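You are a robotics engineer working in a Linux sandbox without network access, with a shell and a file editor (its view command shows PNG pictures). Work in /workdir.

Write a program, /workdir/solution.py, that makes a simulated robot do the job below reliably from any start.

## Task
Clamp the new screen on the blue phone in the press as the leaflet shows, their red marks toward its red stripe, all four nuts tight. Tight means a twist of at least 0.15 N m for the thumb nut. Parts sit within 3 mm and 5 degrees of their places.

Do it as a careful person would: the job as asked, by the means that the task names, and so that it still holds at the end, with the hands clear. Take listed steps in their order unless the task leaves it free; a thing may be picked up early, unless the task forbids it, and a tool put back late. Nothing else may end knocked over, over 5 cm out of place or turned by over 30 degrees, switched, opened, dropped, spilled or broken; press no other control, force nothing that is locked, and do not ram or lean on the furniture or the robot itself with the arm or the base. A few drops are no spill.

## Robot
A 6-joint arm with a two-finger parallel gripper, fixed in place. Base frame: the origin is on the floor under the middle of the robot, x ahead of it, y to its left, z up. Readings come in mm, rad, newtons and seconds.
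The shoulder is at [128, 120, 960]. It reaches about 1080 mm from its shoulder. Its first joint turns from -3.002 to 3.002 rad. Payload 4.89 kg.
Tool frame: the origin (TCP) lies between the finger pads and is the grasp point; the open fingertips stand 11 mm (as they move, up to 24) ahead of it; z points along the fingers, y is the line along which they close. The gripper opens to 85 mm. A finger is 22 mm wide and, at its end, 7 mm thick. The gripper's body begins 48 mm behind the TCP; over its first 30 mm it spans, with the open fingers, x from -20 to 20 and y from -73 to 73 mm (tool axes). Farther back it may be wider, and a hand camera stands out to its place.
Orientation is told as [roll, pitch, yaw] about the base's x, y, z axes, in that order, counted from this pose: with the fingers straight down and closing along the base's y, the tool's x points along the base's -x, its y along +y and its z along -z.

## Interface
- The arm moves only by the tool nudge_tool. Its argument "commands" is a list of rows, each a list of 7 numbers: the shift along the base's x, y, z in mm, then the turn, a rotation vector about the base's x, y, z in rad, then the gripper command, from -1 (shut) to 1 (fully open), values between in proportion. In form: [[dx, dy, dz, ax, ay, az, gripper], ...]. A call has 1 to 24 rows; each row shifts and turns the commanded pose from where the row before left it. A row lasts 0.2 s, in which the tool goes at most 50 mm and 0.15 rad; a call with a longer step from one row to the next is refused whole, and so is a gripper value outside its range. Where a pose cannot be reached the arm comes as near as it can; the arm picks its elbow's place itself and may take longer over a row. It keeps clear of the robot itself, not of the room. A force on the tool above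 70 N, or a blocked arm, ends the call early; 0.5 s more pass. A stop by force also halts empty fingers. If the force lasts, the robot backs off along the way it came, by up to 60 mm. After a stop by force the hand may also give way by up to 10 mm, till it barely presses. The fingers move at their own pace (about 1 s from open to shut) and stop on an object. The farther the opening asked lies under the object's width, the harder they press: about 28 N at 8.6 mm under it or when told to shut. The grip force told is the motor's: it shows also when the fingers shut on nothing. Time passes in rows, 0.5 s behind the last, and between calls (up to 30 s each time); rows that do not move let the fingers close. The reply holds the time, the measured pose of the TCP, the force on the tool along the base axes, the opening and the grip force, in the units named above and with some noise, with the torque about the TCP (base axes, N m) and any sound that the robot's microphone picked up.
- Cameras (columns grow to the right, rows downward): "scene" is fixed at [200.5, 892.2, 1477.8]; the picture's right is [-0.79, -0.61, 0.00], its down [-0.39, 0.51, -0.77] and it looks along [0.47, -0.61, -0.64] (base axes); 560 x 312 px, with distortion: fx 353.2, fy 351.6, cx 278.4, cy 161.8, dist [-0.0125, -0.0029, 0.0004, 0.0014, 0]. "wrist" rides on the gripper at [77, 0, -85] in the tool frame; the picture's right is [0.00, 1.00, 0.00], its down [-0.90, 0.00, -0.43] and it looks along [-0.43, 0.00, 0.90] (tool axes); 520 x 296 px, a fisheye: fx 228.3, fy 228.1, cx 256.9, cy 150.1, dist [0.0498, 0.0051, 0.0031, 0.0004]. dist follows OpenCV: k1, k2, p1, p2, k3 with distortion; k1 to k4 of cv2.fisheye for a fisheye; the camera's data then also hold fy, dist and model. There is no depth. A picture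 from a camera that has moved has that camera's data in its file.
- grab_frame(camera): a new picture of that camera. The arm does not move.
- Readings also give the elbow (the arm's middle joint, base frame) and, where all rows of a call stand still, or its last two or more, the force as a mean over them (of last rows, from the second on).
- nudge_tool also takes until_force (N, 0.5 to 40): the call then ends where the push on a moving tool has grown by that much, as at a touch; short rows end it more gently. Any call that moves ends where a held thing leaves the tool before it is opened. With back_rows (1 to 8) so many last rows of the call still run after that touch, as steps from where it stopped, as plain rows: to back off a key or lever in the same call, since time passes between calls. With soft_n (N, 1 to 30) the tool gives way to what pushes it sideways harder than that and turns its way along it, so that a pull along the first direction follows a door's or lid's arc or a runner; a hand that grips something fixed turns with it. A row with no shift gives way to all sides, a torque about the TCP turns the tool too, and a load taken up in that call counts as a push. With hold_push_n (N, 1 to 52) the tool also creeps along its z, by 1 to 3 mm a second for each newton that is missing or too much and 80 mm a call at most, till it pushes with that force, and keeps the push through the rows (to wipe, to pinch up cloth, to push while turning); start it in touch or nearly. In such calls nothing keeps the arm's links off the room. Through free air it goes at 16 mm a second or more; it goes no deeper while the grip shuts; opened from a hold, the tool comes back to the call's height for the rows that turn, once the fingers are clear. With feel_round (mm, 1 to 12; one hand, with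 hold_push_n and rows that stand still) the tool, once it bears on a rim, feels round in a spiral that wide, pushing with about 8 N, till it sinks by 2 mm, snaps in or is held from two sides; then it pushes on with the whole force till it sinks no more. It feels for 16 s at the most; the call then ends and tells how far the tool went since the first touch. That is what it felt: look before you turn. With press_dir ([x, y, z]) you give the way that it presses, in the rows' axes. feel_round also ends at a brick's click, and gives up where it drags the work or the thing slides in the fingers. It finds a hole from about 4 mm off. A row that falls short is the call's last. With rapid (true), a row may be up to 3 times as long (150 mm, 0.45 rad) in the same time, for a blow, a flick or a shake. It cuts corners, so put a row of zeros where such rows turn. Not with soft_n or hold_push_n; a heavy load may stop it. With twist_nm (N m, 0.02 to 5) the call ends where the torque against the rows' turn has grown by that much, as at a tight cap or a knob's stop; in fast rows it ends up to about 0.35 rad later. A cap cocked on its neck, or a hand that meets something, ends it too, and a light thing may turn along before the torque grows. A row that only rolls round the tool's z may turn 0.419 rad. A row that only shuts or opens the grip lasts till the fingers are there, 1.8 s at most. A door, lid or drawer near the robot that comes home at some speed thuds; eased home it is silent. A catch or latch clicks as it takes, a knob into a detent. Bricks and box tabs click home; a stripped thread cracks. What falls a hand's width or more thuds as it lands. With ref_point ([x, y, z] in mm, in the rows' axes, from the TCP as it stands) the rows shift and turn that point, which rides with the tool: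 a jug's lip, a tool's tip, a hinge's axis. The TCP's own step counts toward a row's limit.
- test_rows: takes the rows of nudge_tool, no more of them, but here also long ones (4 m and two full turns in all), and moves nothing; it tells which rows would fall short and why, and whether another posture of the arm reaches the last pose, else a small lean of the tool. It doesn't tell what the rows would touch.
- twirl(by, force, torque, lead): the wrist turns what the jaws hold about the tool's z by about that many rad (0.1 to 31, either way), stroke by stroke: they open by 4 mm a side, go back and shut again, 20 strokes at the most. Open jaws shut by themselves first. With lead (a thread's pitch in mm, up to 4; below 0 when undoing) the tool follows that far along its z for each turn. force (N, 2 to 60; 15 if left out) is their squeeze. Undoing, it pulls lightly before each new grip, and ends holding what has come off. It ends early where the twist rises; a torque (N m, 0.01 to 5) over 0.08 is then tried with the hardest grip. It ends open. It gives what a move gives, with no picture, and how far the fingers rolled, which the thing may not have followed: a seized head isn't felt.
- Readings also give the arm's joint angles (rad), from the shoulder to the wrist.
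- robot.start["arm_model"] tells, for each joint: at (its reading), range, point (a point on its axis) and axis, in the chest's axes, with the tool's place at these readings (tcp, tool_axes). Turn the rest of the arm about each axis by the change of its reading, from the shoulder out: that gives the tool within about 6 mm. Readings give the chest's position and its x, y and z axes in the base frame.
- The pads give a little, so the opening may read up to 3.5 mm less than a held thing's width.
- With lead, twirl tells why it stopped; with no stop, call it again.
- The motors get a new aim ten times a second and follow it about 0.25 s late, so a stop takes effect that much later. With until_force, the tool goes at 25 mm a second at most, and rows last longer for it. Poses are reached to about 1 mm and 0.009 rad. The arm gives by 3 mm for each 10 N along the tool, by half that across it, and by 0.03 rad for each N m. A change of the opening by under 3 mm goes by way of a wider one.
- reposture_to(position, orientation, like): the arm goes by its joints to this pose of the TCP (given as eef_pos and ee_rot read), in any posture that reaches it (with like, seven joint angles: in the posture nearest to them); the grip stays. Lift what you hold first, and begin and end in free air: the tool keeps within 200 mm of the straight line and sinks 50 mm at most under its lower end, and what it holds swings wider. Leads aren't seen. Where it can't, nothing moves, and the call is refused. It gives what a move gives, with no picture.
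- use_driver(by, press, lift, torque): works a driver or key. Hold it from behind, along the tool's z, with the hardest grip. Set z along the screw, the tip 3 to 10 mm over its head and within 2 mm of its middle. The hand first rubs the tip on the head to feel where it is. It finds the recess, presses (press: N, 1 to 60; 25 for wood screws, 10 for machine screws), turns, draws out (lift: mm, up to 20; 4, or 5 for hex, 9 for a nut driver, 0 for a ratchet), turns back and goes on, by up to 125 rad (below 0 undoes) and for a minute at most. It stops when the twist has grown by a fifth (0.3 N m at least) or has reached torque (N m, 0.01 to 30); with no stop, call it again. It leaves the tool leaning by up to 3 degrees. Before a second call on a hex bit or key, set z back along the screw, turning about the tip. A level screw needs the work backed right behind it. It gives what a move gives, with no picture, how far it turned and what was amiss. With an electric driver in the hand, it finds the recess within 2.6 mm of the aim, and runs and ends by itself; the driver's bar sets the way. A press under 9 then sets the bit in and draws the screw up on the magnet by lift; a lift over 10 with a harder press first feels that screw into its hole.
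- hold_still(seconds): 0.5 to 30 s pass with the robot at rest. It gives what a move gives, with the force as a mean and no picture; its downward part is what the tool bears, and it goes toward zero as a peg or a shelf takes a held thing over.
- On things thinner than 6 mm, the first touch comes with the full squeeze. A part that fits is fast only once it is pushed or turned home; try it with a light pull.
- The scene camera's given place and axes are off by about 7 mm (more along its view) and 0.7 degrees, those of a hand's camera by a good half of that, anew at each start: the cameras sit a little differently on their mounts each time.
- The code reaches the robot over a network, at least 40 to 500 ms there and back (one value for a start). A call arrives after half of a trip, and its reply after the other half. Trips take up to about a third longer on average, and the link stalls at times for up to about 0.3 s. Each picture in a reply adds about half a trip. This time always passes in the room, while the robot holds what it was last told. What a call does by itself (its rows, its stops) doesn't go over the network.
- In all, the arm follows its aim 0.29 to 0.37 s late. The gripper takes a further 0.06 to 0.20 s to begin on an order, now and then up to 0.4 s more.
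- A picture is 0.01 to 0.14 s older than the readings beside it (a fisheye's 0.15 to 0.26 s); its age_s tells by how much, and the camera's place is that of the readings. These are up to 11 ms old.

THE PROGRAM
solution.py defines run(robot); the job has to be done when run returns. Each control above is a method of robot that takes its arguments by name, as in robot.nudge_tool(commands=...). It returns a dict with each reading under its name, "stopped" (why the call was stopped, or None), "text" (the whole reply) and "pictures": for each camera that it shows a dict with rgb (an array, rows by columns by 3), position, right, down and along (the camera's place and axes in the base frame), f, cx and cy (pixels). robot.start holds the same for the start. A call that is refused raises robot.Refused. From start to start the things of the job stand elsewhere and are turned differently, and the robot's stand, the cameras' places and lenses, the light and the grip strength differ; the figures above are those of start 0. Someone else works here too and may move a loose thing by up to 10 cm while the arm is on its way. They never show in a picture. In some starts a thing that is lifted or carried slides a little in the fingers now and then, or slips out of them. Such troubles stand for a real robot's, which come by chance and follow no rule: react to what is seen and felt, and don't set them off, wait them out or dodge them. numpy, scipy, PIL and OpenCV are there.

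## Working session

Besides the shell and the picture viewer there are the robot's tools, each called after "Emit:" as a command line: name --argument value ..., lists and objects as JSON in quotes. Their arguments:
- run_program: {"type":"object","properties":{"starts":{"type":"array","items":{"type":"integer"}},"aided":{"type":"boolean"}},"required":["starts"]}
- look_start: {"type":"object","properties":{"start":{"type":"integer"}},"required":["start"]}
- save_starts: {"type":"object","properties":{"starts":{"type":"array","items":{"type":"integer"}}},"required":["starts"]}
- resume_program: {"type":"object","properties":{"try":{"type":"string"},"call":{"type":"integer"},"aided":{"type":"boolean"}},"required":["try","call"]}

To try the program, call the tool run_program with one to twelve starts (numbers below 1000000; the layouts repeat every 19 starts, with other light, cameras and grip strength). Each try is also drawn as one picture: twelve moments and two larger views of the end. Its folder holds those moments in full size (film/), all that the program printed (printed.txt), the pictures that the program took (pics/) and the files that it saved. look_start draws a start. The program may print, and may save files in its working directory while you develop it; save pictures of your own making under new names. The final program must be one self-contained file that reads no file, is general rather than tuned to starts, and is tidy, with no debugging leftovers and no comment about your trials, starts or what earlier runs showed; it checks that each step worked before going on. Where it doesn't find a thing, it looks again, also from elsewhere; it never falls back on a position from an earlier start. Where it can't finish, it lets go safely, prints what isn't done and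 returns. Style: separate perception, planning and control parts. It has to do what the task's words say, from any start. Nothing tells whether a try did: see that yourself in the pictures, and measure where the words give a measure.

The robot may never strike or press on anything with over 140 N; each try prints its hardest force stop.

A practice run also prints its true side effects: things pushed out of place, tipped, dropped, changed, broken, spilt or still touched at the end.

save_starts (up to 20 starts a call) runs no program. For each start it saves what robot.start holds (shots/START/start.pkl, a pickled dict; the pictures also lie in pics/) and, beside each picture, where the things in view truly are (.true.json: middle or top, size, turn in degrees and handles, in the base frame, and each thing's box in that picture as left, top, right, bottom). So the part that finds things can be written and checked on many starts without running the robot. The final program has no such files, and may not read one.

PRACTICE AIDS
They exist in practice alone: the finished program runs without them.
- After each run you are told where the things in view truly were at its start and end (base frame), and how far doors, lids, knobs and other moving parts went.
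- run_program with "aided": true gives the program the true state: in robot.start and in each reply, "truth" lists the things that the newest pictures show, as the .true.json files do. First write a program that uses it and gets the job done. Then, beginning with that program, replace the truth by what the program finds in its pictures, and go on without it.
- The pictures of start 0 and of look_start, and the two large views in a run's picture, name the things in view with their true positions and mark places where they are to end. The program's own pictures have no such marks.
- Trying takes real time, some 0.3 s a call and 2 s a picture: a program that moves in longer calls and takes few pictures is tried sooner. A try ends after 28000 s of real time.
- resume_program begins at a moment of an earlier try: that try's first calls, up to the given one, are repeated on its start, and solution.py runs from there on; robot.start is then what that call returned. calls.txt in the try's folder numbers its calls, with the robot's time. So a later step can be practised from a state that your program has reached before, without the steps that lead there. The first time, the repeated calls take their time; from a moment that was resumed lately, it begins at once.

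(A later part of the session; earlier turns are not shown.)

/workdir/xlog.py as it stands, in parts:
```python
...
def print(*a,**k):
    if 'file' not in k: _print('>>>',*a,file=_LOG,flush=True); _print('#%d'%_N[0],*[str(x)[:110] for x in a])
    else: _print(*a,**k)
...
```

```bash
cd /workdir && cat src/e_scene.py src/g_plan.py
```

```text
WORK_AREA = (280, 350)
PRESS_AREA = (120, 90)


class Scene:
    """What is known of the bench: the press, the leaflet and the parts."""

    def __init__(self, press, leaflet):
        self.press, self.leaflet = press, leaflet
        self.things = []
        self.rests = []

    @property
    def bench(self):
        return self.press[2, 3] - PRESS.size[2]

    @property
    def levels(self):
        """The bench, and the risers of the mats, which are level with the press's top."""
        return [self.bench, self.press[2, 3]]

    def loose(self, kind):
        return [thing for thing in self.things if thing.kind is kind and thing.seat is None]

    def vacant(self, seats):
        return [seat for seat in seats if all(thing.seat is not seat for thing in self.things)]

    def sits_in(self, thing, seat):
        miss = inverse(self.press @ seat.pose) @ thing.pose
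        askew = abs(wrap(yaw_of(miss), thing.kind.period)) if thing.kind.period else 0.0
        return np.linalg.norm(place_of(miss)) < 2.5 and max(askew, tilt_of(miss)) < 0.085

    def could_hold(self, kind, pose):
        """Whether a part could lie here: not on the leaflet, nor in another part."""
        behind, aside, _ = place_of(inverse(self.leaflet) @ pose)
        if behind > 0 and abs(aside) < LEAFLET_SIZE[0] / 2:
            return False
        return not any(apart(thing.pose, pose) < min(kind.size[1], thing.kind.size[1]) / 2
                       and abs(thing.pose[2, 3] - pose[2, 3]) < (15 if thing.seat is None else 1.5)
                       for thing in self.things)

    def mount(self, seat):
        self.things.append(Thing(seat.kind, self.press @ seat.pose, seat=seat))

    def examine(self, kind, pose, views, levels):
        """The part that the views clearly show near a pose, or None."""
        near = best_views(views, pose)
        if not (near and has_colour(Thing(kind, pose), near)):
            return None
        thing = measure(kind, pose, near, levels)
        return thing if thing.support > FAIR_SUPPORT else None

    def search(self, kind, count, views, half, heights):
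        """Add up to so many parts of a kind that the views show within a rectangle round the press."""
        low, high = self.press[:2, 3] - half, self.press[:2, 3] + half
        found = [self.examine(kind, pose, views, self.levels) for z in heights
                 for score, pose in likely_poses(kind, views, low, high, z, count + 8)
                 if score > 0.4 and self.could_hold(kind, pose)]
        for thing in sorted(filter(None, found), key=lambda thing: -thing.support):
            if count and thing.support > GOOD_SUPPORT and self.could_hold(kind, thing.pose):
                self.things.append(thing)
                count -= 1

    def review(self, views):
        """Keep the loose parts that are still in their places, and note those that have got into their seats."""
        known = [thing for thing in self.things if thing.seat is None]
        self.things = [thing for thing in self.things if thing.seat is not None]
        for seat in next(filter(None, map(self.vacant, STEPS)), []):
            goal = self.press @ seat.pose
            seen = self.examine(seat.kind, goal, views, [goal[2, 3]])
            if seen and self.sits_in(seen, seat):
                self.mount(seat)
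        for thing in known:
            seen = self.examine(thing.kind, thing.pose, views, self.levels)
            if seen and seen.support > GOOD_SUPPORT and self.could_hold(seen.kind, seen.pose):
                self.things.append(seen)

    def take_stock(self, views):
        """Find all the parts that aren't mounted yet."""
        self.review(views)
        stack = max([thing.pose[2, 3] + thing.kind.size[2] for thing in self.things if thing.seat],
                    default=self.press[2, 3])
        for seats in STEPS:
            kind = seats[0].kind
            usual_first = self.levels if kind in (STOP, BAR, NUT) else self.levels[::-1]
            for half, heights in ((WORK_AREA, usual_first[:1]), (WORK_AREA, usual_first[1:]),
                                  (PRESS_AREA, np.arange(stack + 5, self.press[2, 3], -8))):
                missing = len(self.vacant(seats)) - len(self.loose(kind))
                if missing > 0:
                    self.search(kind, missing, views, half, heights)
        if not self.rests:
            self.rests = [replace(thing) for thing in self.things]


# ======================================================================================
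# Planning
# ======================================================================================

PLAY = 8.0
PITCHES = (0, 7, -7, 13, -13, 19, -19, 25, -25, 31, -31)
HOVER = 45.0
LEAST_CLEARANCE = 1.2
GOOD_CLEARANCE = 6.0
TRAVEL_CLEARANCE = 10.0
TURNING_ROOM = 125.0
PUT_ASIDE_COST = 150.0
IMPOSSIBLE = 1e4


class Reach:
    """Which hand poses the arm reaches, from the lengths of its links."""

    def __init__(self, start):
        model = start["arm_model"]
        base, shoulder, _, elbow, wrist, bend, flange = np.array(model["point"])
        lateral = np.array(model["axis"][1])
        self.base = base + start["chest position"]
        self.length = sum(np.linalg.norm(np.cross(link, lateral)) for link in (elbow - shoulder, wrist - elbow))
        self.offset = (bend - base) @ lateral
        self.wrist_link = (bend - flange) @ model["axis"][5]
        self.hand_length = (model["tcp"] - bend) @ model["axis"][6]
        self.wrist_range = model["range"][6][1]

    def wrist_centre(self, hand):
        return transform(hand, (0, 0, self.hand_length)) - self.base

    def bearing(self, hand):
        """The angle of the first joint."""
        centre = self.wrist_centre(hand)
        return np.arctan2(centre[1], centre[0]) - np.arcsin(self.offset / np.linalg.norm(centre[:2]))

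    def wound_yaw(self, hand):
        """The hand's yaw, counted the way that the last joint has to turn."""
        return self.bearing(hand) + wrap(yaw_of(hand) - self.bearing(hand))

    def covers(self, hand):
        bearing = self.bearing(hand)
        lateral = np.array([-np.sin(bearing), np.cos(bearing), 0])
        outward = np.cross(lateral, hand[:3, 2])
        outward /= np.linalg.norm(outward)
        stretch = np.linalg.norm(self.wrist_centre(hand) - self.offset * lateral - self.wrist_link * outward)
        return stretch < self.length - 12 and abs(wrap(yaw_of(hand) - bearing)) < self.wrist_range - 0.15

    def pulled_in(self, hand):
        """The pose, moved toward the robot as far as is needed to reach it."""
        inward = (self.base - place_of(hand)) * [1, 1, 0]
        poses = (frame(*share * inward) @ hand for share in np.arange(0, 0.5, 0.01))
        return next((pose for pose in poses if self.covers(pose)), hand)

    def between(self, start, end, step, turn_step=0.12):
        """Evenly spaced poses from one pose to another."""
        ends = np.array([[*place_of(pose), self.wound_yaw(pose),
                          *Rotation.from_matrix(pose[:3, :3]).as_euler("xyz")[1::-1]] for pose in (start, end)])
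        change = ends[1] - ends[0]
        count = int(np.ceil(max(np.linalg.norm(change[:3]) / step, np.abs(change[3:]).sum() / turn_step, 1)))
        return [frame(*values) for values in np.linspace(*ends, count + 1)]


class Block:
    """A box that stands on a pose's origin."""

    def __init__(self, pose, size):
        self.half = np.array(size) / 2
        self.to_own = inverse(pose @ frame(z=self.half[2]))
        self.top = transform(pose, prism(rectangle(*size[:2]), size[2]))[:, 2].max()

    def distances(self, points):
        outside = np.abs(transform(self.to_own, points)) - self.half
        return np.linalg.norm(np.maximum(outside, 0), axis=-1) + np.minimum(outside.max(-1), 0)


def walls(scene):
    """Blocks that the hand has to go round: the leaflet, and the wall behind it with its sill."""
    width, height = LEAFLET_SIZE
    leaning = scene.leaflet @ frame(pitch=LEAFLET_LEAN) @ frame(100, width / 2 - 4, -80)
    return [Block(leaning, (200, 2 * width, height + 85)),
            *(Block(scene.leaflet @ frame(depth + 100, 0, z), (200, 2000, 1000)) for depth, z in BACK_ROOM)]


def clutter(scene, without=None):
    """Blocks that the hand can go over: the press and the parts."""
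    return [Block(scene.press @ frame(z=-PRESS.size[2]), PRESS.size),
            *(Block(scene.press @ peg, PEG_SIZE) for peg in PEGS),
            *(Block(scene.press @ frame(x, y), STUD_SIZE) for x, y in STUDS),
            *(Block(thing.pose, thing.kind.size) for thing in scene.things if thing is not without)]


def obstacles(scene, without=None):
    return walls(scene) + clutter(scene, without)


@lru_cache
def hand_points(*gaps):
    """Points that outline the hand with its fingers at each of these gaps."""
    points = np.vstack([fill_in(solid, 4) for gap in gaps for solid in finger_solids(gap)]
                       + [fill_in(solid, 10) for solid in UPPER_HAND + [PALM]])
    return points[np.unique(np.round(points / 3), axis=0, return_index=True)[1]]


def part_points(kind):
    return fill_in(prism(rectangle(*kind.size[:2]), 0, kind.size[2]), 5)


def clearance(hand, points, blocks, enough=25.0):
    """The least distance from points that ride with the hand to the blocks."""
    points = transform(hand, points)
    least = enough
    for block in blocks:
        if block.distances(place_of(hand)) < 140 + max(block.top - hand[2, 3], 0):
            low = points[points[:, 2] < block.top + least]
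            least = block.distances(low).min(initial=least)
    return least


def clearance_cost(hand, kind, underside, blocks):
    """The cost of closing or opening the fingers round a part here; what lies under the part doesn't count."""
    width, room = kind.size[1], GOOD_CLEARANCE
    for pose in (hand, raised(hand, HOVER)):
        tall = [block for block in blocks if block.top > underside + 1 + pose[2, 3] - hand[2, 3]]
        room = clearance(pose, hand_points(width, width + PLAY), tall, room)
        if room < LEAST_CLEARANCE:
            return IMPOSSIBLE
    return 3 * (GOOD_CLEARANCE - room)


def yaw_cost(hand):
    """The camera does best on the robot's side."""
    return 1.5 * abs(yaw_of(hand))


@dataclass
class Grasp:
    """The hand's pose in a part's frame, and the part's pose in the hand once the pads have squared it."""
    hand: np.ndarray
    in_hand: np.ndarray
    cost: float


def overhang(kind, in_hand):
    """How far the fingertips reach below a held part."""
    half = kind.size[1] / 2
    tips = box((-11, 11), (-half - 7, half + 7), (-fingertip(2 * half),))
    return -transform(inverse(in_hand), tips)[:, 2].min()


@lru_cache
def grasps_of(kind):
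    """All the ways to hold a kind of part, the plainest first."""
    turns = {STOP: 4, WASHER: 24, NUT: 24}.get(kind, 2)
    width, grasps = kind.size[1], []
    for turn, tip, shift, pitch, roll in itertools.product(
            np.arange(turns) * FULL_TURN / turns, kind.tips, kind.shifts, PITCHES, kind.rolls):
        cost = abs(pitch) + 4 * abs(roll) + abs(shift) + 3 * (tip - kind.tips[0])
        pitch, roll = np.radians([pitch, roll])
        if kind is STOP:
            shift += STOP_HOLE * (np.cos(turn) + np.sin(turn))
        height = tip + 11 * abs(np.sin(pitch)) + ((width + PLAY) / 2 + 7) * abs(np.sin(roll))
        at_tips = frame(yaw=turn) @ frame(shift, 0, height, 0, pitch)
        sunk = frame(z=fingertip(width) - width / 2 * abs(np.sin(roll)))
        grasps.append(Grasp(at_tips @ frame(roll=roll) @ frame(z=fingertip(width)), inverse(at_tips @ sunk), cost))
    return sorted(grasps, key=lambda grasp: grasp.cost)


def alike_poses(kind, pose):
    """The poses in which a part looks just as in this one."""
    return [pose @ frame(yaw=turn) for turn in np.arange(0, FULL_TURN - 0.01, kind.period or FULL_TURN / 12)]


class Planner:
    """Chooses parts, grasps, places to let go and ways between them."""

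    def __init__(self, scene, reach):
        self.scene, self.reach = scene, reach

    def visit_cost(self, hand, kind, underside, blocks):
        """The cost of coming down to a hand pose round a part."""
        if not (self.reach.covers(hand) and self.reach.covers(raised(hand, HOVER + 15))):
            return IMPOSSIBLE
        return clearance_cost(hand, kind, underside, blocks) + yaw_cost(hand)

    def seating_cost(self, kind, in_hand, goal, blocks=None):
        """The cost of bringing a held part to a pose in the press. A nut has to be held on the hand's axis."""
        if kind is NUT and (tilt_of(in_hand) > 0.07 or np.linalg.norm(in_hand[:2, 3]) > 1.6):
            return IMPOSSIBLE
        return self.visit_cost(goal @ inverse(in_hand), kind, goal[2, 3], blocks or obstacles(self.scene))

    def seating(self, in_hand, seat, blocks=None):
        """The least cost of putting a held part in its seat, with the part's pose there."""
        def least_cost(goal):
            return yaw_cost(goal @ inverse(in_hand))

        best = IMPOSSIBLE, None
        for goal in sorted(alike_poses(seat.kind, self.scene.press @ seat.pose), key=least_cost):
            if least_cost(goal) < best[0]:
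                cost = self.seating_cost(seat.kind, in_hand, goal, blocks)
                best = (cost, goal) if cost < best[0] else best
        return best

    def best_grasps(self, thing, seats):
        """For each seat the cheapest grasp with its cost, and whether the part can go straight there."""
        blocks = obstacles(self.scene, without=thing)
        best = [(IMPOSSIBLE, None, False)] * len(seats)
        for grasp in grasps_of(thing.kind):
            if grasp.cost >= max(entry[0] for entry in best):
                break
            if overhang(thing.kind, grasp.in_hand) > thing.pose[2, 3] - self.scene.bench + 0.1:
                continue
            picking = grasp.cost + self.visit_cost(thing.pose @ grasp.hand, thing.kind, thing.pose[2, 3], blocks)
            for index, seat in enumerate(seats):
                if picking < best[index][0]:
                    seating = self.seating(grasp.in_hand, seat, blocks)[0]
                    if picking + min(seating, PUT_ASIDE_COST) < best[index][0]:
                        best[index] = picking + min(seating, PUT_ASIDE_COST), grasp, seating < IMPOSSIBLE
        return best

    def next_move(self, things, seats):
        """The part to take next with its grasp and its seat, or None if none can be taken."""
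        options = [self.best_grasps(thing, seats) for thing in things]
        pairs = zip(*linear_sum_assignment([[entry[0] for entry in row] for row in options]))
        row, column = min(pairs, key=lambda pair: options[pair[0]][pair[1]][0])
        grasp = options[row][column][1]
        return grasp and (things[row], grasp, seats[column])

    def free_places(self, kind):
        """Poses where a part can lie, on risers if it came from some, those near the robot first."""
        rests = self.scene.rests
        risers = [rest.pose for rest in rests if rest.kind.size[:2] == kind.size[:2]
                  and abs(rest.pose[2, 3] - self.scene.press[2, 3]) < 1]
        on_bench = np.array([rest.pose[:2, 3] for rest in rests if abs(rest.pose[2, 3] - self.scene.bench) < 1]
                            + [self.scene.press[:2, 3]], np.float32)
        area = cv2.convexHull(on_bench)
        mats = [Block(at_height(rest.pose, self.scene.bench), np.add(rest.kind.size, 24))
                for rest in rests if rest.pose[2, 3] > self.scene.bench + 1]
        spots = [frame(*point) for point in level_grid(on_bench.min(0), on_bench.max(0), self.scene.bench, 10).reshape(-1, 3)
                 if cv2.pointPolygonTest(area, point[:2].tolist(), True) > 0]
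        spots = [pose @ frame(yaw=yaw) for pose in spots for yaw in (0, np.pi / 2)
                 if clearance(pose @ frame(yaw=yaw), part_points(kind), mats) > 8]
        middle = self.scene.press @ frame(-120, -110)
        return sorted(risers, key=lambda pose: pose[0, 3]) + sorted(spots, key=lambda pose: apart(pose, middle))

    def putting_aside(self, kind, in_hand):
        """The hand pose that sets a held part down where it can be taken afresh, or None."""
        blocks, points = obstacles(self.scene), part_points(kind)
        places = self.free_places(kind)
        for room in (18, 8):
            for place in places:
                if clearance(place, points, blocks) < room or not self.reach.covers(frame(*place_of(place) + [0, 0, 80])):
                    continue
                turns = alike_poses(kind, place) if kind.period < FULL_TURN else [place, place @ frame(yaw=np.pi)]
                hands = [pose @ inverse(in_hand) for pose in turns]
                cost, hand = min(((self.visit_cost(hand, kind, place[2, 3], blocks), hand) for hand in hands),
                                 key=lambda entry: entry[0])
                if cost < IMPOSSIBLE:
                    return hand
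        return None

    def headroom(self, pose, points):
        """How far the hand has to rise from a pose to be clear of the press and the parts."""
        blocks = clutter(self.scene)
        return next((lift for lift in range(0, 150, 6) if clearance(
            raised(pose, lift), points, blocks, TRAVEL_CLEARANCE) >= TRAVEL_CLEARANCE), 150)

    def hop(self, start, end, points, step):
        """Three legs of poses: up from the start, over all that lies between, and down to the end."""
        poses = self.reach.between(start, end, step)
        needs = np.array([self.headroom(pose, points) for pose in poses])
        index = np.arange(len(poses))
        lifts = (needs - 12 * np.maximum(np.abs(index[:, None] - index) - 1, 0)).max(1)
        lifts = np.minimum(np.maximum.accumulate(lifts), np.maximum.accumulate(lifts[::-1])[::-1])
        poses = [raised(pose, lift) for pose, lift in zip(poses, lifts)]
        return [self.reach.between(start, poses[0], step), poses, self.reach.between(poses[-1], end, step)]

    def drawn_back(self, pose, points):
        """The pose, moved straight back from the leaflet to where the hand is free to turn."""
        leaflet = self.scene.leaflet
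        depth = max(place_of(inverse(leaflet) @ pose)[0] + TURNING_ROOM, 0)
        pose = frame(*-depth * leaflet[:3, 0]) @ pose
        return raised(pose, self.headroom(pose, points))

    def route(self, start, end, points, step):
        """The legs of a way for the hand, whose outline the points give."""
        legs, blocks = self.hop(start, end, points, step), walls(self.scene)
        if not all(self.reach.covers(pose) and clearance(pose, points, blocks) > TRAVEL_CLEARANCE for pose in legs[1]):
            stations = [start, self.drawn_back(start, points), self.drawn_back(end, points), end]
            legs = [leg for pair in zip(stations, stations[1:]) for leg in self.hop(*pair, points, step)]
        return [leg[1:] for leg in legs if not np.allclose(leg[0], leg[-1])]


def survey_poses(middle, yaw=0.0):
    """Hand poses from which the camera sees the whole work area round a point."""
    spots = [(-100, 230), (10, 170), (10, 0), (-110, 40), (-110, -140), (20, -150), (60, -300), (-100, -310)]
    return [frame(middle[0] + x, middle[1] + y, middle[2] + 190, yaw) for x, y in spots]


def circling_poses(middle):
    """Hand poses from which the camera sees a point closely from many sides."""
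    sides = [(-90, 0, 0), (-90, -25, 0), (0, 0, 25), (0, 0, 0), (0, 0, -25), (90, -25, 0), (90, 0, 0), (150, 0, 0)]
    return [frame(*middle, 0, pitch, roll) @ frame(yaw=yaw) @ frame(25, 0, 120) for yaw, pitch, roll in np.radians(sides)]
```

```bash
cd /workdir && cat src/m_arm.py src/p_job.py
```

```text
# ======================================================================================
# Control: the arm
# ======================================================================================

FAST, CAREFUL, SLOW, CREEP = 40.0, 20.0, 6.0, 2.0
ROWS_PER_CALL = 24


class Setback(Exception):
    """A step didn't work."""


class Arm:
    """Moves to absolute poses through the robot's relative rows, and takes pictures."""

    def __init__(self, robot):
        self.robot, self.reach = robot, Reach(robot.start)
        self.reading = robot.start
        self.aim = self.pose
        self.opening = OPEN
        self.mount = np.zeros(6)

    @property
    def pose(self):
        roll, pitch, yaw = self.reading["ee_rot"]
        return frame(*self.reading["eef_pos"], yaw, pitch, roll)

    @property
    def gap(self):
        return self.reading["finger_gap"]

    def follow(self, poses, **options):
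        """Go through the poses, one a row. Returns why the move was stopped, or None."""
        grip = float(np.clip(2 * self.opening / OPEN - 1, -1, 1))
        for first in range(0, len(poses), ROWS_PER_CALL):
            ends = poses[first:first + ROWS_PER_CALL]
            rows = [[*map(float, place_of(end) - place_of(start)), *map(float, turn_between(start, end)), grip]
                    for start, end in zip([self.aim] + ends, ends)]
            self.reading = self.robot.nudge_tool(commands=rows, **options)
            stop = self.reading["stopped"] or next((key for key in self.reading if "out of reach" in key), None)
            self.aim = self.pose if stop else ends[-1]
            if stop:
                return stop
        return None

    def move(self, target, step=FAST, **options):
        """Go straight to the target. Returns why the move was stopped, or None."""
        return self.follow(self.reach.between(self.aim, target, step)[1:], **options)

    def reach_to(self, target, step=FAST, **options):
        """Go straight to the target through free air."""
        stop = self.move(target, step, **options)
        if stop:
            raise Setback(stop)

    def settle(self, target, within=0.45, tries=7):
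        """Go to the target and correct what the joints' play leaves."""
        self.reach_to(target, SLOW)
        for _ in range(tries):
            miss = place_of(target) - place_of(self.pose)
            turn = turn_between(self.pose, target)
            if np.linalg.norm(miss[:2]) < within and abs(miss[2]) < 0.6 and np.abs(turn).max() < 0.006:
                break
            self.aim = at_place(twist(np.r_[0, 0, 0, -0.7 * turn]) @ target, place_of(target) - 0.7 * miss)
            self.reach_to(target)

    def set_opening(self, opening):
        self.opening = opening
        self.follow([self.aim])

    def feel_in(self, push):
        """Bear down and feel round until the held part sinks into its guides."""
        self.follow([self.aim] * 4, hold_push_n=push, feel_round=3, press_dir=[0, 0, -1])
        self.aim = self.pose

    def twirl(self, angle, torque):
        """Turn a nut by up to this angle. Tells how far it went and whether its twist rose to the torque."""
        rolled, stop = 0.0, None
        for _ in range(3):
            self.reading = self.robot.twirl(by=angle - rolled, torque=torque, lead=np.sign(angle) * THREAD_PITCH)
            self.aim, self.opening = self.pose, self.gap
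            rolled, stop = rolled + self.reading["fingers rolled"], self.reading["stopped"]
            if stop or abs(rolled) > abs(angle) - 1:
                break
        return rolled, "rose to the torque" in (stop or "")

    def look(self):
        self.reading = self.robot.hold_still(seconds=0.5)
        if np.linalg.norm(place_of(self.aim) - place_of(self.pose)) > 3:
            self.aim = self.pose
        view = View(self.robot.grab_frame(camera="wrist")["pictures"]["wrist"], self.pose, self.gap)
        view.set_mount(self.mount)
        return view

    def overview(self):
        return View(self.robot.grab_frame(camera="scene")["pictures"]["scene"])


# ======================================================================================
# Control: the job
# ======================================================================================

SQUEEZE = 14.0
SEATED = 2.5
SNUG, TIGHT = 0.07, 0.25
FIRST_TURN, ROUND_TURN, ROUNDS = 24.0, 5.0, 9
BENCH_GUESS = 750.0
SETBACKS_PER_STEP = 6


class Job:
    """Mounts the parts in the leaflet's order and checks each step."""

    def __init__(self, robot):
        self.arm = Arm(robot)
        self.scene = self.planner = None
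        self.held = None
        self.tight = []

    # Looking

    def views_from(self, poses):
        views = []
        for pose in map(self.arm.reach.pulled_in, poses):
            (self.travel if self.planner else self.arm.reach_to)(pose)
            views.append(self.arm.look())
        return views

    def locate_press(self):
        """The press and the pad, roughly. The arm looks from several places until they show."""
        height = max(self.arm.pose[2, 3], 1000)
        for lookout in (at_height(self.arm.pose, height), *(frame(480, y, height) for y in (-300, 100, 400))):
            self.arm.reach_to(self.arm.reach.pulled_in(lookout))
            for spotter in (self.arm.overview(), self.arm.look()):
                spot = spot_pad(spotter, BENCH_GUESS)
                if spot is not None:
                    views = self.views_from([frame(spot[0] - 150, spot[1] + y, height) for y in (-150, 0, 150)])
                    landmarks = find_press(views, spotter, spot)
                    if landmarks:
                        return landmarks, views
        raise Setback("the press wasn't found")

    def survey(self):
        """Find the press, calibrate the hand camera on it, and find the leaflet and the parts."""
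        landmarks, views = self.locate_press()
        press = landmarks[0]
        phone = likely_poses(PHONE, views, press.pose[:2, 3] - 320, press.pose[:2, 3] + 320, press.pose[2, 3], 1)
        landmarks += [Thing(PHONE, pose) for score, pose in phone if score > 0.4]
        middle = place_of(press.pose)
        views += self.views_from(survey_poses(middle) + circling_poses(middle + [0, -50, 0]))
        self.arm.mount = calibrate(views, landmarks)
        if press.support < FAIR_SUPPORT:
            raise Setback("the press couldn't be measured")
        self.scene = Scene(press.pose, find_leaflet(views, press.pose))
        self.planner = Planner(self.scene, self.arm.reach)
        self.scene.take_stock(views)

    def take_stock(self, attempt):
        """Look over the bench again, from other sides at each attempt."""
        self.rise()
        middle = place_of(self.scene.press)
        poses = survey_poses(middle, (0, -1.2, 1.2)[attempt % 3]) + circling_poses(middle)[2:5]
        self.travel(poses[3])
        self.arm.set_opening(OPEN)
        self.scene.take_stock(self.views_from(poses))

    # Moving

    def rise(self):
        """Draw the hand up out of whatever it is near."""
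        lift = self.scene.bench + 25 + HOVER - self.arm.pose[2, 3]
        self.arm.move(raised(self.arm.aim, max(lift, 5)), SLOW)

    def check_hold(self):
        if self.held and abs(self.arm.gap - self.held.kind.size[1] + 1) > 3.5:
            name, self.held = self.held.kind.name, None
            raise Setback(f"the {name} isn't in the fingers")

    def travel(self, target):
        """Go over all that stands between the hand and the target."""
        arm = self.arm
        points, step = hand_points(round(arm.gap), round(max(arm.opening, arm.gap))), FAST
        if self.held:
            points, step = np.vstack([points, transform(self.held.pose, part_points(self.held.kind))]), CAREFUL
        for leg in self.planner.route(arm.aim, target, points, step):
            stop = arm.follow(leg)
            self.check_hold()
            if stop:
                raise Setback(stop)

    def lower_round(self, hand):
        """Bring the open fingers down round a part. Their tips may come to touch what it lies on."""
        self.arm.reach_to(raised(hand, 28), CAREFUL)
        self.arm.reach_to(raised(hand, 3), SLOW, until_force=6)
        self.arm.settle(raised(hand, 3), within=0.7)
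        self.arm.reach_to(hand)

    # Taking and placing

    def approach(self, thing, grasp):
        """Hover over a part and look at it again. Tells whether it still lies as the plan had it."""
        planned = thing.pose
        self.arm.opening = thing.kind.size[1] + PLAY
        self.travel(raised(planned @ grasp.hand, HOVER))
        seen = track(thing, self.arm.look())
        if not seen:
            raise Setback(f"the {thing.kind.name} isn't where it was")
        thing.pose = seen.pose
        return apart(thing.pose, planned) < 4

    def pick(self, thing, grasp):
        arm, hand = self.arm, thing.pose @ grasp.hand
        self.lower_round(hand)
        arm.set_opening(thing.kind.size[1] - SQUEEZE)
        self.scene.things.remove(thing)
        self.held = Thing(thing.kind, grasp.in_hand)
        self.check_hold()
        stop = arm.move(raised(hand, 16), SLOW)
        self.check_hold()
        if stop:
            raise Setback(stop)

    def inspect_held(self):
        seen = find_in_hand(self.held.kind, self.arm.look(), self.held.pose)
        self.check_hold()
        if seen.support > FAIR_SUPPORT - 0.1:
            self.held = seen

    def hover_over(self, seat):
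        """Carry the held part over its seat. Returns the hand pose that seats it, or None if there is none."""
        for _ in range(2):
            goal = self.planner.seating(self.held.pose, seat)[1]
            if goal is None:
                return None
            self.travel(raised(goal @ inverse(self.held.pose), seat.entry + 14))
            self.inspect_held()
            if self.planner.seating_cost(seat.kind, self.held.pose, goal) < IMPOSSIBLE:
                return goal @ inverse(self.held.pose)
        return None

    def insert(self, seat):
        """Lower the held part into its seat. Tells whether it got there."""
        arm = self.arm
        for _ in range(3):
            hand = self.hover_over(seat)
            if hand is None:
                return False
            rest = hand[2, 3] + max(seat.rest, overhang(seat.kind, self.held.pose))
            arm.settle(raised(hand, seat.entry + 3))
            arm.move(raised(hand, -3), CREEP, until_force=4)
            self.check_hold()
            if arm.pose[2, 3] > hand[2, 3] + SEATED:
                arm.feel_in(10)
                self.check_hold()
            if arm.pose[2, 3] < rest + SEATED:
                return True
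            arm.move(raised(hand, seat.entry + 14), SLOW)
            self.check_hold()
        return False

    def let_go(self):
        """Open the fingers and draw them up. Returns the part as it was left."""
        arm, held, self.held = self.arm, self.held, None
        thing = Thing(held.kind, arm.pose @ held.pose)
        arm.set_opening(held.kind.size[1] + PLAY)
        arm.move(raised(arm.aim, 20), SLOW)
        arm.move(raised(arm.aim, HOVER - 20), CAREFUL)
        return thing

    def put_aside(self):
        """Set the held part down in a free place, or else on whatever is under it."""
        arm = self.arm
        hand = self.planner.putting_aside(self.held.kind, self.held.pose)
        if hand is None:
            hand = at_height(arm.aim, self.scene.bench)
        else:
            self.travel(raised(hand, 20))
        arm.move(raised(hand, -4), CREEP, until_force=3)
        thing = self.let_go()
        thing = measure(thing.kind, thing.pose, [arm.look()], self.scene.levels)
        self.scene.things.append(thing)

    def mount_one(self, seats):
        """Take a loose part and put it in one of the seats."""
        kind = seats[0].kind
        things = self.scene.loose(kind)
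        move = things and self.planner.next_move(things, seats)
        if not move:
            raise Setback(f"no {kind.name} can be taken")
        thing, grasp, seat = move
        if not self.approach(thing, grasp):
            return
        self.pick(thing, grasp)
        if not self.insert(seat):
            self.put_aside()
            return
        if kind is NUT:
            self.arm.twirl(FIRST_TURN, SNUG)
        self.let_go()
        view = self.arm.look()
        seen = track(Thing(kind, self.scene.press @ seat.pose, seat=seat), view)
        if not (seen and has_colour(seen, [view]) and self.scene.sits_in(seen, seat)):
            raise Setback(f"the {kind.name} doesn't show in its seat")
        self.scene.mount(seat)

    def fill(self, seats):
        """One step of the leaflet. After a setback the bench is looked over again."""
        setbacks = 0
        for _ in range(2 * len(seats) + SETBACKS_PER_STEP):
            try:
                if self.scene.vacant(seats):
                    self.mount_one(self.scene.vacant(seats))
            except Setback as setback:
                print(f"Looking again: {setback}")
                self.recover(setbacks)
                setbacks += 1
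        if self.scene.vacant(seats):
            raise Setback(f"a {seats[0].kind.name} couldn't be mounted")

    def recover(self, attempt):
        try:
            if self.held:
                self.put_aside()
        except Setback as setback:
            print(f"Not set down: {setback}")
        self.take_stock(attempt)

    # The nuts

    def turn_nut(self, seat):
        """Turn a mounted nut a little further. Tells whether it was tight already."""
        in_hand = grasps_of(NUT)[0].in_hand
        hand = self.scene.press @ seat.pose @ inverse(in_hand)
        self.arm.opening = NUT.size[1] + PLAY
        self.travel(raised(hand, 28))
        self.lower_round(hand)
        rolled, tight = self.arm.twirl(ROUND_TURN, TIGHT)
        self.arm.move(raised(self.arm.aim, 28), SLOW)
        return tight and rolled < 1

    def tighten(self):
        """Turn the nuts down crosswise, a little at a time so that the bars stay level, till none turns further."""
        for _ in range(ROUNDS):
            self.tight = [seat for seat in STEPS[-1] if self.turn_nut(seat)]
            if len(self.tight) == len(STEPS[-1]):
                return
        raise Setback("the thumb nuts don't get tight")

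    # The whole

    def do(self):
        self.survey()
        for seats in STEPS:
            self.fill(seats)
        self.tighten()

    def withdraw(self):
        if self.held:
            self.put_aside()
        if self.planner:
            self.rise()
            self.travel(survey_poses(place_of(self.scene.press))[3])

    def undone(self):
        vacant = [seat for seats in STEPS for seat in (self.scene.vacant(seats) if self.scene else seats)]
        return ([f"mounting a {seat.kind.name}" for seat in vacant]
                + ["tightening a thumb nut" for seat in STEPS[-1] if seat not in self.tight])


def run(robot):
    job = Job(robot)
    for stage in (job.do, job.withdraw):
        try:
            stage()
        except (Setback, robot.Refused) as setback:
            print(f"Stopped: {setback}")
    undone = job.undone()
    print("Not done: " + ", ".join(undone) if undone else "The screen is clamped and all four nuts are tight.")
```

```bash
cd /workdir && cat xlog.py dev.py ed.py sm.sh lg.sh mk.sh st.py t6.py
```

```text
# ---- development logging ----
import time as _time
np.set_printoptions(suppress=True,linewidth=200,precision=2)
_LOG=open('log.txt','w')
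_N=[0,0]
def L(*a): print(*a,file=_LOG,flush=True)
def _e(p): return np.degrees(Rotation.from_matrix(p[:3,:3]).as_euler('xyz'))
def _show(t): return '%s %s rpy %s sup %.2f seen %.2f'%(t.kind.name,place_of(t.pose),_e(t.pose),t.support,t.share_seen)
class _Spy:
    def __init__(s,r): s.r=r; s.start=r.start; s.Refused=r.Refused
    def __getattr__(s,n):
        f=getattr(s.r,n)
        def g(**k):
            l=f(**k); _N[0]+=1
            if l.get('t',0)>2700: raise SystemExit('time cap')
            if n=='grab_frame': L('   #%d pic %s'%(_N[0],k['camera'])); return l
            if n=='hold_still': return l
            o={a:b for a,b in k.items() if a!='commands'}
            L('   #%d %s%s'%(_N[0],n[:5],len(k.get('commands',''))),o or '','t',l['t'],l['eef_pos'],np.degrees(l['ee_rot']),'F',l.get('mean force',l['ft_force']),l['ft_torque'],'gap',l['finger_gap'],l['finger_force'],('STOP '+l['stopped'][:130]) if l['stopped'] else '',
              {a:b for a,b in l.items() if not a.startswith('stopped') and a not in ('t','eef_pos','ee_rot','ft_force','mean force','ft_torque','finger_gap','finger_force','text','joint angles','elbow','chest position','chest axes','pictures','truth',"joints allow a turn about the tool's z of")} or '')
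            return l
        return g
def _wrap(obj,name,before=None,after=None):
    f=obj[name] if isinstance(obj,dict) else getattr(obj,name)
    def g(*a,**k):
        if before: before(*a,**k)
        r=f(*a,**k)
        if after: after(r,*a,**k)
        return r
    if isinstance(obj,dict): obj[name]=g
    else: setattr(obj,name,g)
_G=globals(); _T={}
def _stock(r,sc,views):
    L('STOCK press',place_of(sc.press),_e(sc.press),'leaflet',place_of(sc.leaflet),_e(sc.leaflet))
    for t in sc.things: L('  ',_show(t),'SEATED' if t.seat else '')
_wrap(Scene,'take_stock',after=_stock)
_wrap(_G,'calibrate',after=lambda r,v,l:L('MOUNT',repr(r.round(5).tolist()),[_show(t) for t in l]))
_wrap(_G,'track',after=lambda r,t,v:L('VERIFY' if t.seat else 'TRACK',*((_show(r),'moved',place_of(r.pose)-place_of(t.pose),'%.1f'%np.degrees(wrap(yaw_of(r.pose)-yaw_of(t.pose)))) if r else ('FAILED',_show(t)))))
_wrap(_G,'find_in_hand',after=lambda r,k,v,ih:L('INHAND',_show(r),'d',place_of(r.pose)-place_of(ih),_e(r.pose@inverse(ih))))
_wrap(Planner,'next_move',after=lambda r,p,t,s:L('PLAN',r and (_show(r[0]),'grasp',place_of(r[1].hand),_e(r[1].hand),'cost %.0f'%r[1].cost,'seat',place_of(r[2].pose))))
_wrap(Planner,'putting_aside',after=lambda r,*a:L('ASIDE',r is not None and place_of(r)))
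_wrap(Arm,'settle',before=lambda a,t,**k:L('SETTLE',place_of(t),_e(t)))
_wrap(Job,'insert',after=lambda r,j,s:L('INSERT',r,s.kind.name,j.held and 'miss %s %s'%(place_of(inverse(j.scene.press@s.pose)@j.arm.pose@j.held.pose),_e(inverse(j.scene.press@s.pose)@j.arm.pose@j.held.pose))))
_print=print
def print(*a,**k):
    if 'file' not in k: _print('>>>',*a,file=_LOG,flush=True); _print('#%d'%_N[0],*[str(x)[:110] for x in a])
    else: _print(*a,**k)
_run=run
def run(robot):
    t=_time.process_time()
    try: _run(_Spy(robot))
    except SystemExit as e: print(e)
    L('CPU',_time.process_time()-t)
import glob,json,sys
exec(''.join(open(f).read() for f in sorted(glob.glob('/workdir/src/[a-z]_*.py'))))
np.set_printoptions(suppress=True,linewidth=170,precision=2)
CAM=np.eye(4); CAM[:3,:3]=Rotation.from_matrix(np.array([[0,1,0],[.9035,0,.4287],[.4287,0,-.9035]]).T).as_matrix(); CAM[:3,3]=[-77.3,-.5,84.9]
def loadv(path,gap=85,mount=None):
    p=json.load(open(path.replace('.png','.json'))); p['rgb']=cv2.imread(path)[...,::-1].copy()
    v=View(p)
    if v.fisheye: v=View(p,v.told@inverse(CAM),gap)
    if mount is not None: v.set_mount(mount)
    v.path=path
    return v
def save(path,rgb): cv2.imwrite(path,np.ascontiguousarray(np.clip(rgb,0,255).astype(np.uint8)[...,::-1]))
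def overlay(v,things,k=4,mask=False,reach=2):
    im=cv2.resize(np.clip(v.rgb,0,255).astype(np.uint8),None,fx=k,fy=k,interpolation=cv2.INTER_CUBIC)
    if mask:
        cs,_=cv2.findContours(cv2.resize(v.clear,None,fx=k,fy=k,interpolation=cv2.INTER_NEAREST),cv2.RETR_LIST,cv2.CHAIN_APPROX_NONE); cv2.drawContours(im,cs,-1,(255,0,255),1)
    for t in things:
        m=match_edges(v,t.kind,t.pose,reach)
        if m is None: continue
        e=m.errors(t.pose)
        for p,ee,s in zip(v.project(transform(t.pose,m.points)),e,m.strength):
            q=(p+.5)*k-.5; cv2.circle(im,(int(q[0]*16),int(q[1]*16)),int(16*max(.7,k/4)),(0,255,0) if abs(ee)<1 and s>WEAKEST_EDGE else (255,0,0),-1,cv2.LINE_AA,4)
    return im
def crop(v,things,P,r=40,k=5,out=None,**kw):
    im=overlay(v,things,k,**kw); u,w=(v.project(np.array(P,float))+.5)*k
    im=cv2.getRectSubPix(im,(2*r*k,2*r*k),(round(u)+.5,round(w)+.5))[::-1,::-1]
    return im if out is None else cv2.resize(im,(out,out),interpolation=cv2.INTER_AREA)
def grid(ims,n):
    ims=list(ims)
    while len(ims)%n: ims.append(ims[0]*0)
    return np.vstack([np.hstack(ims[i:i+n]) for i in range(0,len(ims),n)])
def show(t): return '%s %s yaw %.2f sup %.2f seen %.2f'%(t.kind.name,place_of(t.pose),np.degrees(yaw_of(t.pose)),t.support,t.share_seen)
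def pics(run): return sorted(glob.glob(f'/workdir/runs/{run}/pics/*wrist.png'),key=lambda f:int(f.split('/')[-1].split('_')[0]))
def survey_run(s): return pics(('009' if s<29 else '010')+f'_start{s}')
def truth(s):
    T=[]
    for f in sorted(glob.glob(f'/workdir/shots/{s%19}/pics/*.true.json')):
        for t in json.load(open(f))['things']:
            if not any(u['name']==t['name'] and u['centre']==t['centre'] for u in T): T.append(t)
    return T
import pickle
KINDS={k.name:k for k in (PRESS,PHONE,SCREEN,PAD,PLATE,BAR,WASHER,STOP,NUT)}
KINDS.update({'yellow rubber pad':PAD,'nylon washer':WASHER})
def calibrated(s):
    m,th=pickle.load(open(f'/workdir/v/cal{s}.pkl','rb'))
    return [loadv(f,mount=m) for f in survey_run(s)[1:]],[Thing(KINDS[n],p) for n,p in th]
def mosaic(V,g):
    tot,w=0,1e-9
    for v in V:
        rgb,seen=top_view(v,g); d=place_of(v.pose)-g; k=seen*np.abs(d[...,2])**3/(d**2).sum(-1)**2
        tot=tot+rgb*k[...,None]; w=w+k
    return tot/w[...,None]
import re
class Run:
    "log lines with the pictures they came from"
    def __init__(s,run):
        s.lines=open(f'/workdir/runs/{run}/log.txt').read().split('\n'); s.files=pics(run)[1:]; s.ev=[]; k=-1; gap=85; n=0
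        s.mount=np.array(eval(re.search(r'MOUNT (\[.*?\])','\n'.join(s.lines)).group(1))); s.gaps=[]; s.calls=[]
        for l in s.lines:
            if m:=re.match(r'   #(\d+)',l): n=int(m.group(1))
            if m:=re.search(r'gap ([\d.]+)',l): gap=float(m.group(1))
            if 'pic wrist' in l: k+=1; s.gaps.append(gap); s.calls.append(n)
            if m:=re.match(r'(TRACK|INHAND|VERIFY) (FAILED )?([a-z ]+) \[(.*?)\] rpy \[(.*?)\] sup ([\d.]+)',l):
                p=np.array(m.group(4).split(),float); e=np.radians(np.array(m.group(5).split(),float))
                s.ev.append((m.group(1),m.group(3),k,frame(*p,e[2],e[1],e[0]),float(m.group(6))))
            if m:=re.match(r'STOCK press \[(.*?)\] \[(.*?)\] leaflet \[(.*?)\] \[(.*?)\]',l):
                s.press=frame(*np.array(m.group(1).split(),float),np.radians(float(m.group(2).split()[2]))); s.leaflet=frame(*np.array(m.group(3).split(),float),np.radians(float(m.group(4).split()[2])))
    def view(s,k): return loadv(s.files[k],s.gaps[k],s.mount)
    def views(s,a,b): return [s.view(k) for k,n in enumerate(s.calls) if a<=n<=b]
    def events(s,what,name):
        for w,nm,k,p,sup in s.ev:
            if w==what and nm==name:
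                v=s.view(k); yield v,Thing(KINDS[nm],v.hand@p if w=='INHAND' else p,sup)
def sub(f,a,b):
    s=open(f).read(); assert s.count(a)==1,(f,a,s.count(a)); open(f,'w').write(s.replace(a,b))
def between(f,a,b,new):
    s=open(f).read(); i=s.index(a); j=s.index(b,i) if b else len(s); open(f,'w').write(s[:i]+new+s[j:])
A,B,C,D,E,G,M,P=['src/'+n+'.py' for n in ('a_geometry','b_parts','c_view','d_search','e_scene','g_plan','m_arm','p_job')]
#!/bin/bash
# sm.sh run from to : compact log
./lg.sh $1 $2 $3 330 | grep -v "pic wrist\|^ [a-z ]* \[.*sup " | sed -e "s/{'until_force': \([0-9]\)}/touch\1/" -e 's/ F \[\([^]]*\)\] \[[^]]*\]/ F[\1]/' -e 's/stopped in row//' -e 's/, / /g' -e 's/\[ /[/g' -e 's/nudge/n/' -e 's/-0\. /0 /g' -e 's/ 0\. / 0 /g' | cut -c1-${4:-170}
#!/bin/bash
# lg.sh run from to : log lines between call numbers
awk -v a=$2 -v b=$3 '/^   #/{n=substr($1,2)+0} n>=a&&n<=b' runs/$1/log.txt | sed -e 's/; the commanded.*//' -e "s/'hold_push_n': \([0-9]*\), 'feel_round': \([0-9]*\), 'press_dir': \[0, 0, -1\]/feel \1 \2/" -e "s/: the force on the tool changed by as much as was asked/ FORCE/" -e "s/{'stops so far[^}]*}//" -e 's/array//g' -e 's/  */ /g' | cut -c1-${4:-210}
#!/bin/bash
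cd /workdir; cat src/[a-z]_*.py "$@" > solution.py; python3 -m py_compile solution.py
import re,glob,sys,collections,numpy as np
np.set_printoptions(suppress=True,linewidth=200,precision=1)
T=collections.defaultdict(lambda:collections.defaultdict(list)); arr=lambda s:np.array(s.split(),float)
for f in sorted(glob.glob(f'runs/{sys.argv[1]}_*/log.txt')):
    feel=0; n=0
    for l in open(f):
        if 'feel_round' in l: feel+=1
        if m:=re.match(r'INHAND ([a-z ]+) \[.*sup ([\d.]+).* d \[(.*?)\] \[(.*?)\]',l): d,e=arr(m[3]),arr(m[4]); T[m[1]]['inhand x z pitch sup'].append([d[0],d[2],e[1],10*float(m[2])])
        if m:=re.match(r'INSERT True ([a-z ]+) miss \[(.*?)\] \[(.*?)\]',l): T[m[1]]['miss x y z feels'].append([*arr(m[2]),feel]); feel=0
        if m:=re.match(r'VERIFY ([a-z ]+) \[.*sup ([\d.]+).* moved \[(.*?)\]',l): T[m[1]]['verify x y sup'].append([*arr(m[3])[:2],10*float(m[2])])
        if m:=re.match(r'TRACK ([a-z ]+) \[.*sup ([\d.]+).* moved \[(.*?)\]',l): T[m[1]]['track x y sup'].append([*arr(m[3])[:2],10*float(m[2])])
for k,t in T.items():
    print(k)
    for n,a in t.items(): a=np.array(a); print('   %-22s n%d'%(n,len(a)),'med',np.median(a,0),'sd',a.std(0),'min',a.min(0),'max',a.max(0))
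from dev import *
import time,os
def scene_of(s):
    f=f'v/scene{s}.pkl'
    if not os.path.exists(f):
        V,th=calibrated(s); sc=Scene(th[0].pose,find_leaflet(V,th[0].pose)); sc.take_stock(V)
        pickle.dump((sc.press,sc.leaflet,[(t.kind.name,t.pose,t.support) for t in sc.things]),open(f,'wb'))
    p,l,th=pickle.load(open(f,'rb')); sc=Scene(p,l); sc.things=[Thing(KINDS[n],q,u) for n,q,u in th]; sc.rests=[replace(t) for t in sc.things]
    return sc
if __name__=='__main__':
  for s in map(int,sys.argv[1:]):
    t0=time.time(); sc=scene_of(s); t1=time.time()
    pl=Planner(sc,Reach(pickle.load(open(f'shots/{s%19}/start.pkl','rb'))))
    out=[]
    for seats in STEPS:
        kind=seats[0].kind
        for k in range(8):
            if not sc.vacant(seats): break
            if not sc.loose(kind): out.append('MISSING '+kind.name); break
            mv=pl.next_move(sc.loose(kind),sc.vacant(seats))
            if not mv: out.append('STUCK %s %s'%(kind.name,[place_of(inverse(sc.press)@t.pose).round() for t in sc.loose(kind)])); break
            th,g,seat=mv; sc.things.remove(th)
            c,h=pl.seating(g.in_hand,seat); sc.things.append(th); hp=hand_points(kind.size[1]+8); R=pl.route(frame(*place_of(sc.press)+[0,0,90]),raised(th.pose@g.hand,HOVER),hp,40); sc.things.remove(th); w=min(clearance(p,hp,walls(sc)) for l in R for p in l); ok=all(pl.reach.covers(p) for l in R for p in l); (w<5 or not ok) and out.append('ROUTE%d w%.0f %s'%(len(R),w,ok)); c0=pl.visit_cost(th.pose@g.hand,kind,th.pose[2,3],obstacles(sc))
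            e=np.degrees(Rotation.from_matrix(g.hand[:3,:3]).as_euler('xyz'))
            tag='%s(y%d c%d r%d p%d k%d s%d)'%(kind.name.split()[-1],np.degrees(yaw_of(th.pose@g.hand)),g.cost,round(e[0]),round(e[1]),c0,c)
            if h is None:
                h=pl.putting_aside(kind,g.in_hand); out.append('ASIDE '+tag+(' NOPLACE' if h is None else str(place_of(inverse(sc.press)@h).round())))
                if h is None: break
                th.pose=h@g.in_hand
            else:
                th.pose=sc.press@seat.pose; th.seat=seat
                if g.cost>0 or c0>8 or c>8: out.append(tag)
            sc.things.append(th)
    print(s,len(sc.rests),'minsup %.2f'%min(t.support for t in sc.rests),'%.0f+%.0fs'%(t1-t0,time.time()-t1),*out,flush=True)
```

```bash
cd /workdir && cp -r src src_014 && python3 - <<'E'
import re,glob,numpy as np
np.set_printoptions(suppress=True,linewidth=200,precision=2)
arr=lambda s:np.array(s.replace(',',' ').split(),float)
S=[]
for f in sorted(glob.glob('runs/014_*/log.txt')):
    cur=None
    for l in open(f):
        if m:=re.match(r'SETTLE \[(.*?)\] \[(.*?)\]',l): cur=[f,arr(m[1]),arr(m[2]),[]]; S.append(cur)
        elif cur and (m:=re.match(r'   #(\d+) nudge(\d+) (\{.*?\})? ?t ([\d.]+) \[(.*?)\] \[(.*?)\] F \[(.*?)\].*gap ([\d.]+)',l)):
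            if m[3]: cur=None; continue
            cur[3].append((int(m[1]),int(m[2]),arr(m[5])-cur[1],arr(m[6])-cur[2],arr(m[7]),float(m[8])))
        else: cur=None
import collections
print(len(S),collections.Counter(len(s[3]) for s in S))
k=0
for s in S:
    if len(s[3])>=8 and k<7:
        k+=1
        print(s[0],s[1],s[2])
        for r in s[3]: print('   ',*r)
E
```

```text
529 Counter({2: 98, 8: 97, 3: 70, 7: 70, 6: 64, 4: 31, 5: 27, 9: 22, 10: 15, 11: 12, 1: 12, 12: 4, 13: 3, 14: 2, 16: 1, 15: 1})
runs/014_start41/log.txt [565.66  87.   769.75] [  0.     0.   -10.48]
    67 1 [-0.56  0.7   0.85] [0.   0.   0.05] [ 0.29 -0.24 -0.06] 34.5
    68 1 [-0.56  0.7   0.85] [0.   0.   0.05] [-0.2 -0.5  0.5] 34.5
    69 1 [-0.86 -0.4  -0.15] [0.   0.   0.05] [-0.6  0.7 -0.1] 34.5
    70 1 [ 0.24 -0.6  -0.35] [0.   0.   0.05] [-0.4 -0.5 -0.3] 34.5
    71 1 [ 0.44  0.5  -3.25] [-0.11  0.    0.05] [ 0.3  0.  -0.2] 34.5
    72 1 [ 0.34  0.4  -3.15] [0.   0.   0.05] [-0.05 -0.08  0.11] 26.3
    73 3 [ 0.34 -0.7  13.05] [0.   0.   0.05] [-1.2  0.2 -0.8] 26.3
    74 17 [224.54 238.4   62.65] [ 0.11 -0.11 10.48] [-0.2  0.1  0.5] 26.3
    75 2 [223.64 237.3   32.95] [ 0.11 -0.11 10.48] [ 0.   0.4 -0.1] 26.3
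runs/014_start41/log.txt [646.33 386.09 792.2 ] [-0.    1.23 -0.3 ]
    100 2 [ 1.17 -0.39 -0.9 ] [-0.11 -0.14 -0.1 ] [-0.1  0.3 -0.2] 26.1
    101 1 [ 0.97 -0.49 -0.1 ] [-0.11 -0.14 -0.22] [-0.1  0.2 -0.1] 26.1
    102 1 [ 0.27 -0.09  0.  ] [0.   0.37 0.3 ] [ 0.7 -0.1 -0.6] 26.1
    103 1 [-0.33  0.81  0.1 ] [ 0.29 -0.2  -0.1 ] [ 0.8  0.  -0.2] 26.1
    104 1 [-0.33  0.31 -0.3 ] [-0.17 -0.03 -0.1 ] [ 0.2 -0.3  0.1] 26.1
    105 1 [-0.43  0.51  0.7 ] [-0.17 -0.03 -0.1 ] [ 0.   0.5 -0.3] 26.1
    106 1 [ 0.47 -0.59 -0.3 ] [ 0.29 -0.14  0.41] [ 0.4 -0.8  0.3] 26.1
    107 1 [-0.53 -0.49 -0.1 ] [-0.23 -0.03 -0.1 ] [-0.8  0.5 -0.2] 26.1
runs/014_start41/log.txt [570.42 349.29 769.75] [  0.     0.   -18.37]
    120 1 [-2.72  2.51  0.55] [0.4  0.52 0.26] [-0.1  -0.31  0.06] 33.8
    121 1 [-0.82  0.21 -0.85] [-0.11  0.   -0.25] [-0.5  0.1 -1. ] 33.8
    122 1 [-0.52  0.91 -0.45] [-0.11  0.    0.26] [0.  0.5 0. ] 33.8
    123 1 [ 0.28 -0.49  0.55] [-0.11  0.    0.26] [-0.7 -0.5 -1. ] 33.8
    124 1 [ 0.28 -0.49 -2.85] [-0.11  0.    0.26] [-0.4 -1.  -1.1] 33.8
    125 1 [ 0.28 -0.49 -2.65] [-0.11  0.   -0.19] [ 0.    0.04 -0.2 ] 25.9
    126 3 [ 0.08 -0.39 13.65] [-0.11  0.   -0.19] [ 0.  -0.5  0. ] 25.9
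    127 12 [219.88  36.41  63.85] [ 0.11 -0.17 18.26] [ 0.3  0.1 -0.2] 25.9
    128 2 [218.88  35.61  32.75] [ 0.11 -0.11 18.26] [-0.6  0.3 -1.1] 25.9
runs/014_start41/log.txt [644.5  325.29 792.63] [-0.    1.19 -0.16]
    154 2 [0.6  0.41 0.17] [ 0.11  0.01 -0.24] [0.  0.1 0.2] 25.8
    155 1 [ 0.3  -0.39  0.17] [ 0.11  0.01 -0.24] [ 0.1 -0.5 -0.4] 25.8
    156 1 [-0.6   0.81  0.27] [-0.4   0.13  0.27] [ 1.1 -0.8  0.3] 25.8
    157 1 [ 0.2  -0.69 -0.93] [0.11 0.01 0.27] [-0.3 -0.4  0.1] 25.8
    158 1 [-0.8   0.81  0.17] [ 0.11  0.01 -0.24] [ 0.5 -0.2  0. ] 25.8
    159 1 [ 0.   -0.79  0.17] [ 0.23  0.01 -0.24] [-0.9 -0.3  0.6] 25.8
    160 1 [ 0.1  -0.69  0.27] [-0.29  0.13  0.27] [ 0.2 -0.3 -0.6] 25.8
    161 1 [ 0.3   0.41 -0.13] [ 0.11  0.01 -0.24] [-0.5 -0.4 -0.1] 25.8
runs/014_start41/log.txt [615.72 503.92 774.49] [ 0.    0.   -1.86]
    174 1 [ 0.68  0.18 -0.29] [-0.11 -0.11  0.26] [ 0.15  0.19 -0.23] 65.8
    175 1 [ 0.68  0.18 -0.29] [-0.11 -0.11  0.26] [-0.1  0.8 -0.2] 65.8
    176 1 [-0.72 -0.12 -0.59] [-0.23 -0.11 -0.26] [-1.2  0.   0.4] 65.8
    177 1 [ 0.78  0.88 -0.19] [ 0.    0.4  -0.26] [-0.4  0.3 -0.9] 65.8
    178 1 [ 0.38 -0.32  0.41] [ 0.29 -0.11  0.26] [ 0.  -0.2  0.4] 65.8
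    179 1 [ 0.08 -0.32 -2.59] [ 0.29 -0.11  0.26] [ 0.2 -0.3 -0.4] 65.8
    180 1 [ 0.08 -0.42 -2.39] [0.23 0.   0.26] [-0.12 -0.44  0.34] 58.1
    181 3 [-1.12 -0.02 13.71] [ 0.23 -0.11  0.26] [ 0.   0.3 -0.8] 58.1
    182 10 [ 101.58 -148.92   54.51] [ 0.11 -0.11  1.75] [ 0.1  0.1 -1.6] 58.1
    183 2 [ 101.08 -149.02   31.21] [0.   0.   1.75] [ 0.6 -0.5 -1.6] 58.1
runs/014_start41/log.txt [716.44 355.68 789.93] [-0.   -0.11  0.08]
    210 2 [ 0.56 -0.98 -0.33] [-0.11  0.11  0.44] [ 0.5 -0.2  0.2] 58.0
    211 1 [-0.54  0.12 -0.03] [ 0.4   0.   -0.19] [ 0.2 -0.5 -0.1] 58.0
    212 1 [-0.54  0.12 -0.23] [-0.23  0.11 -0.19] [-0.1  0.1 -0.1] 58.0
    213 1 [-0.54  0.12 -0.13] [-0.11  0.11 -0.19] [ 0.4  0.1 -1.4] 58.0
    214 1 [0.66 0.12 0.67] [-0.11  0.11  0.44] [-0.4  0.   1.2] 58.0
    215 1 [-0.14  0.42 -0.23] [ 0.23 -0.41 -0.08] [-0.6  0.3 -1.2] 58.0
    216 1 [-0.14  0.32 -0.63] [ 0.29  0.22 -0.08] [ 0.5 -0.2 -1.1] 58.0
    217 1 [-0.64 -0.58  0.47] [-0.4  -0.18 -0.08] [ 0.8 -0.2  0.1] 58.0
runs/014_start41/log.txt [769.02 492.73 774.49] [ 0.    0.   -1.58]
    276 1 [-0.42 -1.33 -0.09] [ 0.    0.   -0.43] [-0.24  0.12  0.  ] 66.4
    277 1 [-0.22 -0.13 -0.29] [0.   0.   0.03] [ 0.8  0.1 -0.4] 66.4
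    278 1 [-0.12 -0.43 -3.19] [0.   0.   0.03] [ 0.6  0.9 -0.1] 66.4
    279 1 [-0.12 -0.33 -2.69] [0.   0.   0.03] [ 0.07 -0.29  0.36] 57.8
    280 3 [-1.12  0.07 12.71] [0.   0.   0.03] [-0.5 -0.1 -0.9] 57.8
    281 1 [-1.12 -0.13 18.81] [0.   0.   0.03] [ 0.7  0.3 -1. ] 57.8
    282 8 [ -52.32 -134.83   54.41] [0.11 0.06 1.69] [ 0.2 -0.2 -0.1] 57.8
    283 2 [ -53.12 -136.63   30.31] [0.11 0.17 1.69] [-0.7 -1.  -0.7] 57.8
```

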